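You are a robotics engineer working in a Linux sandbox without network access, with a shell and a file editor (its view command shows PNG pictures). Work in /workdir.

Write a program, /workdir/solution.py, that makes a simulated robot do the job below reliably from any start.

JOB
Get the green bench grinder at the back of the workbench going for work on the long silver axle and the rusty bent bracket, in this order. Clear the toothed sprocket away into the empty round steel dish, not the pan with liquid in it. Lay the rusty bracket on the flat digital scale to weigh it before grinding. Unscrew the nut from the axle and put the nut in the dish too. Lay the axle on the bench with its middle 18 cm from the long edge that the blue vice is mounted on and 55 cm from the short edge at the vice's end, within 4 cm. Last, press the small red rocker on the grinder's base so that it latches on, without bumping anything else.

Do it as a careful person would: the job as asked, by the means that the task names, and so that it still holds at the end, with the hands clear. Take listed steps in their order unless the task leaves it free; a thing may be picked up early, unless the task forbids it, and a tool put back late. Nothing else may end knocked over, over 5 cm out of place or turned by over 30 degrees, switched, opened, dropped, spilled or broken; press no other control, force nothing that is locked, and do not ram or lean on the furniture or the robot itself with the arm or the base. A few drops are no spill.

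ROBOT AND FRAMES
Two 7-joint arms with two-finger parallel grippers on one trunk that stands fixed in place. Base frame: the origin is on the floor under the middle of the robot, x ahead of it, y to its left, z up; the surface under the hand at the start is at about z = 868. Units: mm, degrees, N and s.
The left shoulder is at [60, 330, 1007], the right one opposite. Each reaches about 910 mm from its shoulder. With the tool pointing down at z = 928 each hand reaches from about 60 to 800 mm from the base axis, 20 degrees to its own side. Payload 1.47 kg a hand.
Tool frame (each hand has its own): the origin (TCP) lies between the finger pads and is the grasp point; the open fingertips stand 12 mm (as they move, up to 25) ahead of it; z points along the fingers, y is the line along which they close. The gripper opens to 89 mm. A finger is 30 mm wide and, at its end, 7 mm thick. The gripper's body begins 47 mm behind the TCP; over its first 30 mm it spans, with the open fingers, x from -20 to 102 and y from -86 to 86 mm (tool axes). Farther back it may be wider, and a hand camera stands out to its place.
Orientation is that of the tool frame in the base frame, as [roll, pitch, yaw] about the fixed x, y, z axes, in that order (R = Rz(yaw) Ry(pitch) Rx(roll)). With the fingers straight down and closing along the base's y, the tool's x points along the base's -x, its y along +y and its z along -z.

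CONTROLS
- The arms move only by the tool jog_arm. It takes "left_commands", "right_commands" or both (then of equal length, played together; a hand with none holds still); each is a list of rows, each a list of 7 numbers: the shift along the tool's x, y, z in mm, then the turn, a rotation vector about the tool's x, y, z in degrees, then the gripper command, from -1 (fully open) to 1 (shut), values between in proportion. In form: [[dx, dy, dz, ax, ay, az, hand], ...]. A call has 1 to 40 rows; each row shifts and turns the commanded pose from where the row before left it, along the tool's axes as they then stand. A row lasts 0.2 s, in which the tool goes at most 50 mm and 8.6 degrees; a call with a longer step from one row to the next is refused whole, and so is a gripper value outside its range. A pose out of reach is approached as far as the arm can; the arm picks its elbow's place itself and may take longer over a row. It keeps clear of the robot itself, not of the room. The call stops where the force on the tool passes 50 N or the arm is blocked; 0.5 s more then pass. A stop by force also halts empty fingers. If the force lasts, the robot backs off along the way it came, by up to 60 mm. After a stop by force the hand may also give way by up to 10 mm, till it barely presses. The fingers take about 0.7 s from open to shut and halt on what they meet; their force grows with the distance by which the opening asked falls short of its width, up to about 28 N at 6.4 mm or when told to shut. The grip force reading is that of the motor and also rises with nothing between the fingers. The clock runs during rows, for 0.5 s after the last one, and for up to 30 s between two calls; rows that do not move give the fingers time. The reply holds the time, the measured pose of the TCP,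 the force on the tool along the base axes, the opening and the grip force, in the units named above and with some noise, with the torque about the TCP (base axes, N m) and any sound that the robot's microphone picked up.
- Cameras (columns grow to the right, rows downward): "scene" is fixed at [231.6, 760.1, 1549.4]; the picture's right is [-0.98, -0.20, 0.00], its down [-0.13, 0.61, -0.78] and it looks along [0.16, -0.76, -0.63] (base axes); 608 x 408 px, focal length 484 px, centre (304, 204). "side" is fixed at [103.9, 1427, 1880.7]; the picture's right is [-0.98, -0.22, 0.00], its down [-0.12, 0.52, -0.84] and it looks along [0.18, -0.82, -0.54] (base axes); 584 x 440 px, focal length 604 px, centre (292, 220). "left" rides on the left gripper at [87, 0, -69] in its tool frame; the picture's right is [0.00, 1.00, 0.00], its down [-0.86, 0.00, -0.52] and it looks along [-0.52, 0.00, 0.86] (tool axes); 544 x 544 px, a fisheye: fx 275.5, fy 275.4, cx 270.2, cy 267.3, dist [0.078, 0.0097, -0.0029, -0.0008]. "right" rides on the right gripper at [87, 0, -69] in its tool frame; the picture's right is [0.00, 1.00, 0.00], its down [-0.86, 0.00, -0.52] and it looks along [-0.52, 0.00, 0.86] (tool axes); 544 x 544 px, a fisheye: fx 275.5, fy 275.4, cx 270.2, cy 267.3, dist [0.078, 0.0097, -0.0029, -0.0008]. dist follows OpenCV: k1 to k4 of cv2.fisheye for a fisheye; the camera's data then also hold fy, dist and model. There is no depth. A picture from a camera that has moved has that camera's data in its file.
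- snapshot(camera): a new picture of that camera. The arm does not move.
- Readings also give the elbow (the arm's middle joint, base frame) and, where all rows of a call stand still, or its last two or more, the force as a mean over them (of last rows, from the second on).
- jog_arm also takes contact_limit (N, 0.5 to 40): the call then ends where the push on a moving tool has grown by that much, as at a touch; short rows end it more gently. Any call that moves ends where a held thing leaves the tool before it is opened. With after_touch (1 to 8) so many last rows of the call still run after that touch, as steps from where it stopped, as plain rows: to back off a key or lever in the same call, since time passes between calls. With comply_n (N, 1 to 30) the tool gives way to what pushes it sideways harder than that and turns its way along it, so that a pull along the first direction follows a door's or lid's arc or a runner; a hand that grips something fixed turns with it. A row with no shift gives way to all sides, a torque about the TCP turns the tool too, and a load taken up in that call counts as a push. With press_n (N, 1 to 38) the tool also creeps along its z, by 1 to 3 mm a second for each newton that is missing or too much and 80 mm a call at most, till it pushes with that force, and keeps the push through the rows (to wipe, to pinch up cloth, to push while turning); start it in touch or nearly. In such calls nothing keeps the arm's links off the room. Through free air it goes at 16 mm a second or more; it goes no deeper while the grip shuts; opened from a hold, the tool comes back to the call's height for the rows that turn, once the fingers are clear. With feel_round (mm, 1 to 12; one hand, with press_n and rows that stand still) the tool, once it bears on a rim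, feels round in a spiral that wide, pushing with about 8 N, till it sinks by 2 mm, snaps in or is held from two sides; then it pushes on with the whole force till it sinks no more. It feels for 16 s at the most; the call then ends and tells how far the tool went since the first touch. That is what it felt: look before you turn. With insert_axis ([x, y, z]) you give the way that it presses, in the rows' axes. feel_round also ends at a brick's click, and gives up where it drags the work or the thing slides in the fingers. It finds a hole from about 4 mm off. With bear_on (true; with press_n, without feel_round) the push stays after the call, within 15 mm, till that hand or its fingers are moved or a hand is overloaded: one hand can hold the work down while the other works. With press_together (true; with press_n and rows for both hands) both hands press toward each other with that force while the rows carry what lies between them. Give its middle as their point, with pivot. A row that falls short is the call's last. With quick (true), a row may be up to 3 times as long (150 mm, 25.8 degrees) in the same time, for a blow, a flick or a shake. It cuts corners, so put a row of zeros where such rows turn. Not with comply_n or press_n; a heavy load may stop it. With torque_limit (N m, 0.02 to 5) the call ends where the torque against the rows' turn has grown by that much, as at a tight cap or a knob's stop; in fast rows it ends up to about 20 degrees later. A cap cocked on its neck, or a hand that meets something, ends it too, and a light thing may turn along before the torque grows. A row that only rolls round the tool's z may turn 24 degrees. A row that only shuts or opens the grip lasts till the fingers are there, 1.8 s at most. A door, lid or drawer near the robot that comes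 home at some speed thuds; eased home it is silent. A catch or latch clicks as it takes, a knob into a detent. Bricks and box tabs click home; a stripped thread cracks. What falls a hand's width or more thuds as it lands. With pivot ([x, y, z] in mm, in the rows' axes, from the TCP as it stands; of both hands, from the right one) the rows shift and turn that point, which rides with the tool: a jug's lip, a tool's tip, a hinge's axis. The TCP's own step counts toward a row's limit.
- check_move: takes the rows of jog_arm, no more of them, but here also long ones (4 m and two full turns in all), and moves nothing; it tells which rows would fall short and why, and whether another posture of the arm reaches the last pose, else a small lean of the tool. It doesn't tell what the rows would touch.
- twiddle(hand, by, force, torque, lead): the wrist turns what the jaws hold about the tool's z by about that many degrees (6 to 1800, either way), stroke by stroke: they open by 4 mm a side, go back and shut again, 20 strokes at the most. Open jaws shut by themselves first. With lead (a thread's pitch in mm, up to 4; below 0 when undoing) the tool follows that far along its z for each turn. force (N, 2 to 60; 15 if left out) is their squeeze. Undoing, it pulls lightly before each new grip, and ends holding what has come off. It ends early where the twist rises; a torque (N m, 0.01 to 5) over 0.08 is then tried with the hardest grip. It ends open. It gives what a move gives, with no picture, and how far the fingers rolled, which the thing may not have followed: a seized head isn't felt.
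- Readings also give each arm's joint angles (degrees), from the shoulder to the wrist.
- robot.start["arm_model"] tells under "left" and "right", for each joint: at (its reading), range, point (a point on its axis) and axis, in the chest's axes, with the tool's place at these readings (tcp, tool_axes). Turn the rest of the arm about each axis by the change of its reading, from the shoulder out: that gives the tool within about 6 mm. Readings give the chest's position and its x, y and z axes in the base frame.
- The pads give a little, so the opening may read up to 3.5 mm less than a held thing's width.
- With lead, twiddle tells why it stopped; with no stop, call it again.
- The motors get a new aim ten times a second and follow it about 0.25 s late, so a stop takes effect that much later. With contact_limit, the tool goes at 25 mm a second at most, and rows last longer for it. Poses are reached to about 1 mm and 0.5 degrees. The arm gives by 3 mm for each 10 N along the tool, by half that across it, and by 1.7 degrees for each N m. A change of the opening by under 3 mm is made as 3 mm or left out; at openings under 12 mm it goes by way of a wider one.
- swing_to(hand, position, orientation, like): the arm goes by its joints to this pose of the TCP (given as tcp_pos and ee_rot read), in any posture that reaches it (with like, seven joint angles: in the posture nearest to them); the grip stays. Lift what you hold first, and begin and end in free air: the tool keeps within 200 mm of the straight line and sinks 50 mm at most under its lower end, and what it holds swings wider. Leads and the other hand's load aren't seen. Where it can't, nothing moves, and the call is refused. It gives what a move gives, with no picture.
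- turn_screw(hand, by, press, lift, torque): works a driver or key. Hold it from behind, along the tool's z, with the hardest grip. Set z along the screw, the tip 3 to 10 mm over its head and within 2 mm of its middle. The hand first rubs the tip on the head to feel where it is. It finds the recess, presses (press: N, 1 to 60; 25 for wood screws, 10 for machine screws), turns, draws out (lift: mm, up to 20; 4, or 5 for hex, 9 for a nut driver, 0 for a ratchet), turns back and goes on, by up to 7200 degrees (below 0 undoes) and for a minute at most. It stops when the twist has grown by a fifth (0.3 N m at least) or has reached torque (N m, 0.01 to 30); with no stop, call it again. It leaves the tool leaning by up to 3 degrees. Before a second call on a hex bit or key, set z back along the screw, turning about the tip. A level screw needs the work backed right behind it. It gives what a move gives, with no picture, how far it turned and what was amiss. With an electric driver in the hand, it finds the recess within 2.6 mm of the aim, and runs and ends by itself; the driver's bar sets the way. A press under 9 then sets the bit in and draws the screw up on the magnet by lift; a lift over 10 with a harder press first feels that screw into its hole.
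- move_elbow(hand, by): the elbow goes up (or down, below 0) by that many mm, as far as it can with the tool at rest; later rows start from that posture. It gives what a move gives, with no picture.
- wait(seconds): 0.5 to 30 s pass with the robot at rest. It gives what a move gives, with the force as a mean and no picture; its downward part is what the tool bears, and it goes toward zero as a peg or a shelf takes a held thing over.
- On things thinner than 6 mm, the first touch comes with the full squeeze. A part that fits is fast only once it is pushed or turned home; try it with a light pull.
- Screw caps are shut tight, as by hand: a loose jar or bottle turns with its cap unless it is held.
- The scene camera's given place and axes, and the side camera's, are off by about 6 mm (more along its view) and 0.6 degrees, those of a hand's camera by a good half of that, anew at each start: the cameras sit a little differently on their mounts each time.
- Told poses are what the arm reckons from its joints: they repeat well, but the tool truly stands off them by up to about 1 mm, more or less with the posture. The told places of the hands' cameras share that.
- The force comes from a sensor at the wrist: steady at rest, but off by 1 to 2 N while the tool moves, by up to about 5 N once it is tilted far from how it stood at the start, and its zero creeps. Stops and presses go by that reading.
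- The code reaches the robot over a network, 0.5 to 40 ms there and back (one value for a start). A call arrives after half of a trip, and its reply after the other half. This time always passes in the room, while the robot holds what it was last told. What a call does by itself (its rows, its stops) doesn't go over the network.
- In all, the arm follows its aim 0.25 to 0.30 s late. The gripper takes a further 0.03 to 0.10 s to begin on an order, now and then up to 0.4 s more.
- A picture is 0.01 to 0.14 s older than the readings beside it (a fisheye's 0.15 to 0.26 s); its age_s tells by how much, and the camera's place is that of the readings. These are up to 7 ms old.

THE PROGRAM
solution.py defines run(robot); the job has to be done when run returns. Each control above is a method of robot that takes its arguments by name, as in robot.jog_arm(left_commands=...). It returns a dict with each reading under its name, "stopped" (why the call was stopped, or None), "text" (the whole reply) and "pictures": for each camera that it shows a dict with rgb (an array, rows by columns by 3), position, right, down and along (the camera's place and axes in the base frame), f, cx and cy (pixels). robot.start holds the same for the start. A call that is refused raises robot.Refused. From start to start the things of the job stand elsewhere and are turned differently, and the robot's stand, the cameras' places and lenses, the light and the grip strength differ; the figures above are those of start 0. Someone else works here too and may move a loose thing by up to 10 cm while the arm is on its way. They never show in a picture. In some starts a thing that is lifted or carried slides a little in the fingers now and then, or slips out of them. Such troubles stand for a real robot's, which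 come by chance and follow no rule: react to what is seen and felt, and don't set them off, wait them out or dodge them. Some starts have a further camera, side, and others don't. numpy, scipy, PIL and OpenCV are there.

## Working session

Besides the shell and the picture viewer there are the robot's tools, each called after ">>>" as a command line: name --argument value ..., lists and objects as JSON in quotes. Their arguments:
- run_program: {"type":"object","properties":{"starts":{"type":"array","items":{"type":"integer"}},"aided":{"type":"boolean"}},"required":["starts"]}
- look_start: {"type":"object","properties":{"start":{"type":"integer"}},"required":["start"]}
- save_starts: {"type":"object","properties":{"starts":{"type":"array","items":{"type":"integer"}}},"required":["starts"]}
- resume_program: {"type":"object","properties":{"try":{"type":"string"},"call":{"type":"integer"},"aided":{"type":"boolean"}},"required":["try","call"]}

Start 0 reads:
time: 0.0
left_tcp_pos: [354.5, 166.1, 1229.2]
left_ee_rot: [-180.0, 0.0, 179.9]
left_wrist_force: [0.0, 0.0, 0.0]
left_moment: [0.0, 0.0, 0.0]
left_width: 88.8
left_grasp_force: 0.1
left_joint angles: [42.9, -19.0, -9.7, 91.5, -3.3, 107.2, -147.4]
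left_elbow: [32.1, 368.1, 1301.1]
right_tcp_pos: [365.6, -138.7, 1123.7]
right_ee_rot: [180.0, 0.0, 180.0]
right_wrist_force: [0.0, 0.0, 0.0]
right_moment: [0.0, 0.0, 0.0]
right_width: 88.8
right_grasp_force: 0.0
right_joint angles: [64.1, -24.3, -24.1, 112.3, -9.7, 90.1, -138.1]
right_elbow: [46.0, -408.0, 1293.9]
chest position: [-0.1, 0.0, 1007.0]
chest axes: [[1.0, -0.0002, 0.0], [0.0002, 1.0, 0.0], [0.0, 0.0, 1.0]]
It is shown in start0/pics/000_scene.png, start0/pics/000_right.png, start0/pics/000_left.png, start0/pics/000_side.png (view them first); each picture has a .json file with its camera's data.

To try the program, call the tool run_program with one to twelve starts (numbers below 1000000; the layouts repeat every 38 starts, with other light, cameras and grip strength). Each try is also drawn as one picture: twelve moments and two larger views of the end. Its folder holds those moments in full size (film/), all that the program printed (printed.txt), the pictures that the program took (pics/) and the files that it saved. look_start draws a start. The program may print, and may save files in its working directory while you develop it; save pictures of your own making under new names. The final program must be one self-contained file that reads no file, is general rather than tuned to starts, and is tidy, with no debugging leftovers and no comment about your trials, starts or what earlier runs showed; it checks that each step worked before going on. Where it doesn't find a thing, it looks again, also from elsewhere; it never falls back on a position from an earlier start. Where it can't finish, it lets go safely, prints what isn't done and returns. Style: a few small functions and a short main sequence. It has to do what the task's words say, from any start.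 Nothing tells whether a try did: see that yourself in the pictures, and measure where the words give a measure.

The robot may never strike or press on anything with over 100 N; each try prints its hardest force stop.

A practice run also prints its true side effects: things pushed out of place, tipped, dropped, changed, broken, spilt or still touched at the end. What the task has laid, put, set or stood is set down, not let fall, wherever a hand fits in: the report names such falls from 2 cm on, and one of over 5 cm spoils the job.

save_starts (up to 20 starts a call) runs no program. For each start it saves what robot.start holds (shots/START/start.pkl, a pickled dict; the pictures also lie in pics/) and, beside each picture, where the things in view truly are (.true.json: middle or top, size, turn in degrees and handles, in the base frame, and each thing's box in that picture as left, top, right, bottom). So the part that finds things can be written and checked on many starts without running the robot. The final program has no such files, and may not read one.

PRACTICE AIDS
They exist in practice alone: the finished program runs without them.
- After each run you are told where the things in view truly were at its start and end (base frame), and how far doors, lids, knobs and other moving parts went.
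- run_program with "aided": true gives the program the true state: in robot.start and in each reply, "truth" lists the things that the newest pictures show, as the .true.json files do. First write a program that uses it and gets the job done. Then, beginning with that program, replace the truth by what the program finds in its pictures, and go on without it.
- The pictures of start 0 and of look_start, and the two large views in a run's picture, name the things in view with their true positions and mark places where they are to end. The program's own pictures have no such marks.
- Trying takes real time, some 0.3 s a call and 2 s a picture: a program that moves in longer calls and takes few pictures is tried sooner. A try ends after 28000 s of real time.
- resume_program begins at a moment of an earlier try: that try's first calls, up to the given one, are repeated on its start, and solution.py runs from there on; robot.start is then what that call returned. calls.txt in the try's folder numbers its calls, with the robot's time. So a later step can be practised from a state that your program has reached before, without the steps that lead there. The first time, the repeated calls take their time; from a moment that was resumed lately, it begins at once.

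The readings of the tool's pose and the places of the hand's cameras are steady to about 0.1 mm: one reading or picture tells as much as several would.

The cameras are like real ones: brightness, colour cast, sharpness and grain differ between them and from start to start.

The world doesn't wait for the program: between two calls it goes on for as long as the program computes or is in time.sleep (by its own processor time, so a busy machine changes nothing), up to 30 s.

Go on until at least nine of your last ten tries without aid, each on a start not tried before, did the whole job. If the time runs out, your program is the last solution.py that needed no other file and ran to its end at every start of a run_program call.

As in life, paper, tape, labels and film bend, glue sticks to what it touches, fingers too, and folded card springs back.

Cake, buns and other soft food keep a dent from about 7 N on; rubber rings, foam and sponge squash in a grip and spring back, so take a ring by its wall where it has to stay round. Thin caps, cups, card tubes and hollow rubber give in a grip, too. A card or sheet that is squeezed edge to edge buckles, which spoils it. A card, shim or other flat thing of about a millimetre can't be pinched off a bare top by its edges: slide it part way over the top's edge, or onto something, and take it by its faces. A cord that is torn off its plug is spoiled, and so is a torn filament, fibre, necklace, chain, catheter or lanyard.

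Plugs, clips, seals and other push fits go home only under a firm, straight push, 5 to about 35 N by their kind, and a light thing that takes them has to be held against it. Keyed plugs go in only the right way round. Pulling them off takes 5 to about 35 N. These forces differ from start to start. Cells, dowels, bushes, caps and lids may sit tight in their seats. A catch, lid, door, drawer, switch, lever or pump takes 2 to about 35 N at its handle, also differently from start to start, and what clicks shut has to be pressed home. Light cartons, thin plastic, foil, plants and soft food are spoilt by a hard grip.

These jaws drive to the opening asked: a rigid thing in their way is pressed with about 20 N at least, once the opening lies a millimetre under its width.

```bash
cd /workdir; ls -laR . | head -60; cat start0/pics/*.json | head -150; nproc; python3 -c "import cv2, numpy, scipy; print(cv2.__version__, numpy.__version__, scipy.__version__)"; pip list 2>/dev/null
```

```text
.:
total 16
drwxr-xr-x  4 agent agent 4096 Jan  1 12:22 .
drwxr-xr-x 22 root  root  4096 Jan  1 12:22 ..
drwxr-xr-x  2 agent agent 4096 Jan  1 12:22 pics
drwxr-xr-x  3 agent agent 4096 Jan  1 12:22 start0

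./pics:
total 8
drwxr-xr-x 2 agent agent 4096 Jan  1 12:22 .
drwxr-xr-x 4 agent agent 4096 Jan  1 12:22 ..

./start0:
total 12
drwxr-xr-x 3 agent agent 4096 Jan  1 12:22 .
drwxr-xr-x 4 agent agent 4096 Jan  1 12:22 ..
drwxr-xr-x 2 agent agent 4096 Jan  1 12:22 pics

./start0/pics:
total 1712
drwxr-xr-x 2 agent agent   4096 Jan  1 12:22 .
drwxr-xr-x 3 agent agent   4096 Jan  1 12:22 ..
-rw-r--r-- 1 agent agent    266 Jan  1  1970 000_left.json
-rw-r--r-- 1 agent agent 470524 Jan  1  1970 000_left.png
-rw-r--r-- 1 agent agent    271 Jan  1  1970 000_right.json
-rw-r--r-- 1 agent agent 435560 Jan  1  1970 000_right.png
-rw-r--r-- 1 agent agent    195 Jan  1  1970 000_scene.json
-rw-r--r-- 1 agent agent 349660 Jan  1  1970 000_scene.png
-rw-r--r-- 1 agent agent    195 Jan  1  1970 000_side.json
-rw-r--r-- 1 agent agent 465086 Jan  1  1970 000_side.png
{"position": [268.7, 166.3, 1299.0], "right": [0.002, 1.0, -0.0013], "down": [0.856, -0.0011, 0.517], "along": [0.517, -0.0021, -0.856], "f": 275.5, "cx": 270.2, "cy": 267.3, "fy": 275.4, "dist": [0.078, 0.0097, -0.0029, -0.0008], "model": "fisheye", "age_s": 0.221}{"position": [279.0, -138.2, 1192.7], "right": [0.0008, 1.0, -0.0021], "down": [0.8563, 0.0004, 0.5164], "along": [0.5164, -0.0021, -0.8563], "f": 275.5, "cx": 270.2, "cy": 267.3, "fy": 275.4, "dist": [0.078, 0.0097, -0.0029, -0.0008], "model": "fisheye", "age_s": 0.187}{"position": [231.6, 760.1, 1549.4], "right": [-0.979, -0.204, 0.0], "down": [-0.1277, 0.6125, -0.7801], "along": [0.1592, -0.7637, -0.6256], "f": 483.6, "cx": 304.0, "cy": 204.0, "age_s": 0.103}{"position": [103.9, 1427.0, 1880.7], "right": [-0.9766, -0.2152, 0.0], "down": [-0.1152, 0.5225, -0.8448], "along": [0.1818, -0.825, -0.535], "f": 604.4, "cx": 292.0, "cy": 220.0, "age_s": 0.11}2
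4.12.0 2.3.5 1.16.1
```

View /workdir/start0/pics/000_scene.png

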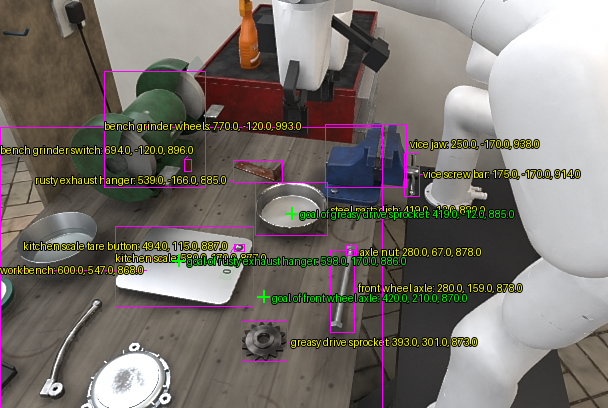

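View /workdir/start0/pics/000_side.png

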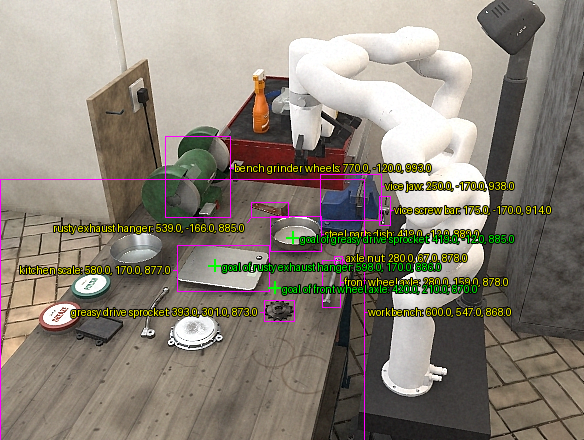

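View /workdir/start0/pics/000_left.png

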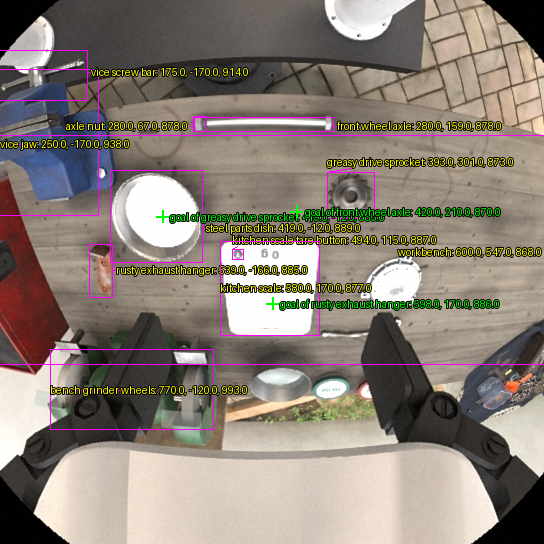

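View /workdir/start0/pics/000_right.png

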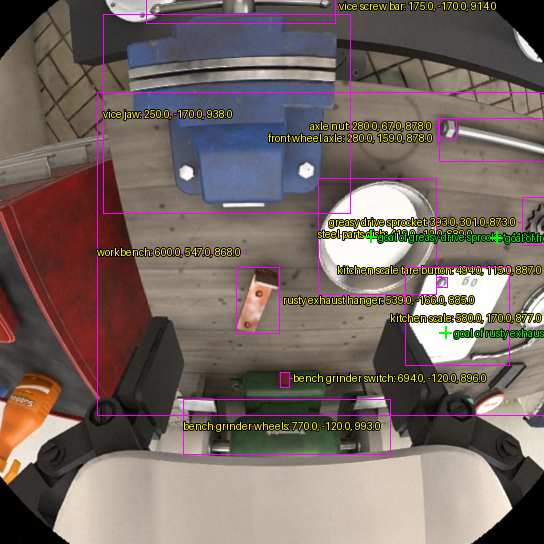

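>>> save_starts --starts '[0,1,2,3,4,5,6,7,8,9,10,11,12,13,14,15,16,17,18,19]'

```text
shots/0: start.pkl, pics/000_scene.true.json, pics/000_right.true.json, pics/000_left.true.json, pics/000_side.true.json
shots/1: start.pkl, pics/000_scene.true.json, pics/000_right.true.json, pics/000_left.true.json, pics/000_side.true.json
shots/2: start.pkl, pics/000_scene.true.json, pics/000_right.true.json, pics/000_left.true.json, pics/000_side.true.json
shots/3: start.pkl, pics/000_scene.true.json, pics/000_right.true.json, pics/000_left.true.json, pics/000_side.true.json
shots/4: start.pkl, pics/000_scene.true.json, pics/000_right.true.json, pics/000_left.true.json, pics/000_side.true.json
shots/5: start.pkl, pics/000_scene.true.json, pics/000_right.true.json, pics/000_left.true.json, pics/000_side.true.json
shots/6: start.pkl, pics/000_scene.true.json, pics/000_right.true.json, pics/000_left.true.json, pics/000_side.true.json
shots/7: start.pkl, pics/000_scene.true.json, pics/000_right.true.json, pics/000_left.true.json, pics/000_side.true.json
shots/8: start.pkl, pics/000_scene.true.json, pics/000_right.true.json, pics/000_left.true.json, pics/000_side.true.json
shots/9: start.pkl, pics/000_scene.true.json, pics/000_right.true.json, pics/000_left.true.json, pics/000_side.true.json
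shots/10: start.pkl, pics/000_scene.true.json, pics/000_right.true.json, pics/000_left.true.json, pics/000_side.true.json
shots/11: start.pkl, pics/000_scene.true.json, pics/000_right.true.json, pics/000_left.true.json, pics/000_side.true.json
shots/12: start.pkl, pics/000_scene.true.json, pics/000_right.true.json, pics/000_left.true.json, pics/000_side.true.json
shots/13: start.pkl, pics/000_scene.true.json, pics/000_right.true.json, pics/000_left.true.json, pics/000_side.true.json
shots/14: start.pkl, pics/000_scene.true.json, pics/000_right.true.json, pics/000_left.true.json, pics/000_side.true.json
shots/15: start.pkl, pics/000_scene.true.json, pics/000_right.true.json, pics/000_left.true.json, pics/000_side.true.json
shots/16: start.pkl, pics/000_scene.true.json, pics/000_right.true.json, pics/000_left.true.json, pics/000_side.true.json
shots/17: start.pkl, pics/000_scene.true.json, pics/000_right.true.json, pics/000_left.true.json, pics/000_side.true.json
shots/18: start.pkl, pics/000_scene.true.json, pics/000_right.true.json, pics/000_left.true.json, pics/000_side.true.json
shots/19: start.pkl, pics/000_scene.true.json, pics/000_right.true.json, pics/000_left.true.json, pics/000_side.true.json
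```

```bash
cd /workdir; ls -la . pics; ls shots | head -50; ls -R shots/0
```

```text
.:
total 20
drwxr-xr-x  5 agent agent 4096 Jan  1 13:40 .
drwxr-xr-x 22 root  root  4096 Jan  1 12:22 ..
drwxr-xr-x  2 agent agent 4096 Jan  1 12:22 pics
drwxr-xr-x 22 agent agent 4096 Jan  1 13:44 shots
drwxr-xr-x  3 agent agent 4096 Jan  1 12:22 start0

pics:
total 8
drwxr-xr-x 2 agent agent 4096 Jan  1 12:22 .
drwxr-xr-x 5 agent agent 4096 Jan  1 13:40 ..
0
1
10
11
12
13
14
15
16
17
18
19
2
3
4
5
6
7
8
9
shots/0:
pics
start.pkl

shots/0/pics:
000_left.json
000_left.png
000_left.true.json
000_right.json
000_right.png
000_right.true.json
000_scene.json
000_scene.png
000_scene.true.json
000_side.json
000_side.png
000_side.true.json
```

```bash
cd /workdir; cat shots/0/pics/000_scene.true.json; echo; python3 -c "
import pickle
d=pickle.load(open('shots/0/start.pkl','rb'))
for k,v in d.items():
    if k=='pictures':
        for c,p in v.items(): print(c,{a:(b if a!='rgb' else b.shape) for a,b in p.items()})
    else: print(k,':',v)
"
```

```text
{"time_s": 0.0, "things": [{"name": "greasy drive sprocket", "centre": [393.0, 301.0, 873.0], "size": [75.0, 74.0, 10.0], "yaw": 163.0, "tilt": 0, "foot_top_z": [868.0, 878.0], "box": [241, 321, 287, 361]}, {"name": "steel parts dish", "centre": [419.0, -12.0, 889.0], "size": [150.0, 146.0, 42.0], "yaw": 173.0, "tilt": 0, "foot_top_z": [868.0, 910.0], "box": [255, 182, 327, 235]}, {"name": "rusty exhaust hanger", "centre": [539.0, -166.0, 885.0], "size": [120.0, 32.0, 35.0], "yaw": 162.0, "tilt": 0, "foot_top_z": [868.0, 903.0], "box": [233, 160, 282, 182]}, {"name": "kitchen scale pan", "top": [598.0, 170.0, 886.0], "size": [146.0, 140.0], "yaw": -90.0}, {"name": "front wheel axle", "centre": [280.0, 159.0, 878.0], "size": [22.0, 19.0, 198.0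], "yaw": 0.0, "tilt": 90, "foot_top_z": [868.0, 887.0], "box": [330, 250, 354, 332]}, {"name": "workbench", "top": [600.0, 547.0, 868.0], "size": [1775.0, 720.0], "yaw": -90.0, "box": [0, 127, 382, 408]}, {"name": "bench grinder switch", "centre": [694.0, -120.0, 896.0], "handles": [[692.0, -120.0, 887.0]], "moves": "turns", "axis": [0.0, -1.0, 0.0], "pivot": [696.0, -120.0, 896.0], "now": -7.0, "shut_open": [-7.0, 7.0], "box": [184, 159, 191, 171]}, {"name": "vice jaw", "centre": [250.0, -170.0, 938.0], "moves": "slides", "axis": [-1.0, 0.0, 0.0], "now": 0.0, "shut_open": [0.0, 80.0], "box": [325, 124, 406, 187]}, {"name": "vice screw bar", "centre": [175.0, -170.0, 914.0], "handles": [[173.0, -170.0, 914.0]], "moves": "turns", "axis": [-1.0, 0.0, 0.0], "pivot": [191.0, -170.0, 914.0], "now": 0.0, "shut_open": [0.0, 200.0], "box": [404, 153, 419, 196]}, {"name": "axle nut", "centre": [280.0, 67.0, 878.0], "size": [22.0, 19.0, 10.0], "yaw": 0.0, "tilt": 90, "foot_top_z": [868.0, 887.0], "box": [346, 245, 356, 255]}, {"name": "kitchen scale tare button", "centre": [494.0, 115.0, 887.0], "handles": [[494.0, 115.0, 889.0]], "moves": "slides", "axis": [0.0, 0.0, -1.0], "now": -0.0, "shut_open": [0.0, 2.0], "box": [234, 244, 244, 251]}, {"name": "kitchen scale", "centre": [580.0, 170.0, 877.0], "size": [170.0, 220.0, 18.0], "yaw": -90.0, "tilt": 0, "foot_top_z": [868.0, 886.0], "box": [115, 226, 253, 306]}, {"name": "bench grinder wheels", "centre": [770.0, -120.0, 993.0], "moves": "turns", "axis": [0.0, -1.0, 0.0], "pivot": [770.0, -120.0, 993.0], "now": 0.0, "shut_open": [0.0, 180.0], "box": [104, 71, 205, 187]}]}
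stopped : None
text : time: 0.0
left_tcp_pos: [354.5, 166.1, 1229.2]
left_ee_rot: [-180.0, 0.0, 179.9]
left_wrist_force: [0.0, 0.0, 0.0]
left_moment: [0.0, 0.0, 0.0]
left_width: 88.8
left_grasp_force: 0.1
left_joint angles: [42.9, -19.0, -9.7, 91.5, -3.3, 107.2, -147.4]
left_elbow: [32.1, 368.1, 1301.1]
right_tcp_pos: [365.6, -138.7, 1123.7]
right_ee_rot: [180.0, 0.0, 180.0]
right_wrist_force: [0.0, 0.0, 0.0]
right_moment: [0.0, 0.0, 0.0]
right_width: 88.8
right_grasp_force: 0.0
right_joint angles: [64.1, -24.3, -24.1, 112.3, -9.7, 90.1, -138.1]
right_elbow: [46.0, -408.0, 1293.9]
chest position: [-0.1, 0.0, 1007.0]
chest axes: [[1.0, -0.0002, 0.0], [0.0002, 1.0, 0.0], [0.0, 0.0, 1.0]]
time : 0.0
left_tcp_pos : [354.5, 166.1, 1229.2]
left_ee_rot : [-180.0, 0.0, 179.9]
left_wrist_force : [0.0, 0.0, 0.0]
left_moment : [0.0, 0.0, 0.0]
left_width : 88.8
left_grasp_force : 0.1
left_joint angles : [42.9, -19.0, -9.7, 91.5, -3.3, 107.2, -147.4]
left_elbow : [32.1, 368.1, 1301.1]
right_tcp_pos : [365.6, -138.7, 1123.7]
right_ee_rot : [180.0, 0.0, 180.0]
right_wrist_force : [0.0, 0.0, 0.0]
right_moment : [0.0, 0.0, 0.0]
right_width : 88.8
right_grasp_force : 0.0
right_joint angles : [64.1, -24.3, -24.1, 112.3, -9.7, 90.1, -138.1]
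right_elbow : [46.0, -408.0, 1293.9]
chest position : [-0.1, 0.0, 1007.0]
chest axes : [[1.0, -0.0002, 0.0], [0.0002, 1.0, 0.0], [0.0, 0.0, 1.0]]
scene {'position': array([ 231.6,  760.1, 1549.4]), 'right': array([-0.979, -0.204,  0.   ]), 'down': array([-0.1277,  0.6125, -0.7801]), 'along': array([ 0.1592, -0.7637, -0.6256]), 'f': 483.6, 'cx': 304.0, 'cy': 204.0, 'age_s': 0.103, 'rgb': (408, 608, 3)}
right {'position': array([ 279. , -138.2, 1192.7]), 'right': array([ 8.0e-04,  1.0e+00, -2.1e-03]), 'down': array([8.563e-01, 4.000e-04, 5.164e-01]), 'along': array([ 0.5164, -0.0021, -0.8563]), 'f': 275.5, 'cx': 270.2, 'cy': 267.3, 'fy': 275.4, 'dist': array([ 0.078 ,  0.0097, -0.0029, -0.0008]), 'model': 'fisheye', 'age_s': 0.187, 'rgb': (544, 544, 3)}
left {'position': array([ 268.7,  166.3, 1299. ]), 'right': array([ 0.002 ,  1.    , -0.0013]), 'down': array([ 0.856 , -0.0011,  0.517 ]), 'along': array([ 0.517 , -0.0021, -0.856 ]), 'f': 275.5, 'cx': 270.2, 'cy': 267.3, 'fy': 275.4, 'dist': array([ 0.078 ,  0.0097, -0.0029, -0.0008]), 'model': 'fisheye', 'age_s': 0.221, 'rgb': (544, 544, 3)}
side {'position': array([ 103.9, 1427. , 1880.7]), 'right': array([-0.9766, -0.2152,  0.    ]), 'down': array([-0.1152,  0.5225, -0.8448]), 'along': array([ 0.1818, -0.825 , -0.535 ]), 'f': 604.4, 'cx': 292.0, 'cy': 220.0, 'age_s': 0.11, 'rgb': (440, 584, 3)}
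arm_model : {'left': {'at': [42.91, -19.0, -9.69, 91.52, -3.33, 107.2, -147.35], 'range': [[-175.0, 175.0], [-116.0, 118.0], [-175.0, 175.0], [-3.0, 181.0], [-175.0, 175.0], [-95.0, 178.0], [-175.0, 175.0]], 'point': [[60.0, 330.0, 0.0], [60.0, 330.0, 0.0], [-9.9, 394.9, 277.0], [32.0, 368.1, 293.9], [290.3, 207.2, 469.1], [290.3, 207.2, 469.1], [354.3, 166.2, 372.1]], 'axis': [[0.0, 0.0, -1.0], [0.6808, 0.7325, 0.0], [0.2385, -0.2217, -0.9455], [0.5545, 0.8304, -0.0548], [-0.8034, 0.5169, -0.2958], [0.5409, 0.8411, 0.0007], [-0.0005, -0.0005, 1.0]], 'slides': [False, False, False, False, False, False, False], 'tcp': [354.3, 166.2, 222.3], 'tool_axes': [[-1.0, 0.0017, -0.0005], [0.0017, 1.0, 0.0005], [0.0005, 0.0005, -1.0]]}, 'right': {'at': [64.12, -24.28, -24.09, 112.32, -9.69, 90.08, -138.05], 'range': [[-175.0, 175.0], [-116.0, 118.0], [-175.0, 175.0], [-3.0, 181.0], [-175.0, 175.0], [-95.0, 178.0], [-175.0, 175.0]], 'point': [[60.0, -330.0, 0.0], [60.0, -330.0, 0.0], [7.4, -438.4, 267.1], [45.8, -408.4, 286.8], [309.2, -189.3, 363.6], [309.2, -189.3, 363.6], [365.7, -138.6, 266.5]], 'axis': [[0.0, 0.0, 1.0], [-0.8997, 0.4365, 0.0], [-0.1795, -0.3699, 0.9116], [-0.6589, 0.7333, 0.1678], [0.7439, 0.6683, 0.0011], [-0.6683, 0.7439, -0.0004], [0.0, -0.0006, -1.0]], 'slides': [False, False, False, False, False, False, False], 'tcp': [365.7, -138.6, 116.7], 'tool_axes': [[-1.0, 0.0003, 0.0], [0.0003, 1.0, -0.0006], [0.0, -0.0006, -1.0]]}}
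```

>>> save_starts --starts '[20,21,22,23,24,25,26,27,28,29,30,31,32,33,34,35,36,37]'

```text
shots/20: start.pkl, pics/000_scene.true.json, pics/000_right.true.json, pics/000_left.true.json, pics/000_side.true.json
shots/21: start.pkl, pics/000_scene.true.json, pics/000_right.true.json, pics/000_left.true.json, pics/000_side.true.json
shots/22: start.pkl, pics/000_scene.true.json, pics/000_right.true.json, pics/000_left.true.json, pics/000_side.true.json
shots/23: start.pkl, pics/000_scene.true.json, pics/000_right.true.json, pics/000_left.true.json, pics/000_side.true.json
shots/24: start.pkl, pics/000_scene.true.json, pics/000_right.true.json, pics/000_left.true.json, pics/000_side.true.json
shots/25: start.pkl, pics/000_scene.true.json, pics/000_right.true.json, pics/000_left.true.json, pics/000_side.true.json
shots/26: start.pkl, pics/000_scene.true.json, pics/000_right.true.json, pics/000_left.true.json, pics/000_side.true.json
shots/27: start.pkl, pics/000_scene.true.json, pics/000_right.true.json, pics/000_left.true.json, pics/000_side.true.json
shots/28: start.pkl, pics/000_scene.true.json, pics/000_right.true.json, pics/000_left.true.json, pics/000_side.true.json
shots/29: start.pkl, pics/000_scene.true.json, pics/000_right.true.json, pics/000_left.true.json, pics/000_side.true.json
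shots/30: start.pkl, pics/000_scene.true.json, pics/000_right.true.json, pics/000_left.true.json, pics/000_side.true.json
shots/31: start.pkl, pics/000_scene.true.json, pics/000_right.true.json, pics/000_left.true.json, pics/000_side.true.json
shots/32: start.pkl, pics/000_scene.true.json, pics/000_right.true.json, pics/000_left.true.json, pics/000_side.true.json
shots/33: start.pkl, pics/000_scene.true.json, pics/000_right.true.json, pics/000_left.true.json, pics/000_side.true.json
shots/34: start.pkl, pics/000_scene.true.json, pics/000_right.true.json, pics/000_left.true.json, pics/000_side.true.json
shots/35: start.pkl, pics/000_scene.true.json, pics/000_right.true.json, pics/000_left.true.json, pics/000_side.true.json
shots/36: start.pkl, pics/000_scene.true.json, pics/000_right.true.json, pics/000_left.true.json, pics/000_side.true.json
shots/37: start.pkl, pics/000_scene.true.json, pics/000_right.true.json, pics/000_left.true.json, pics/000_side.true.json
```

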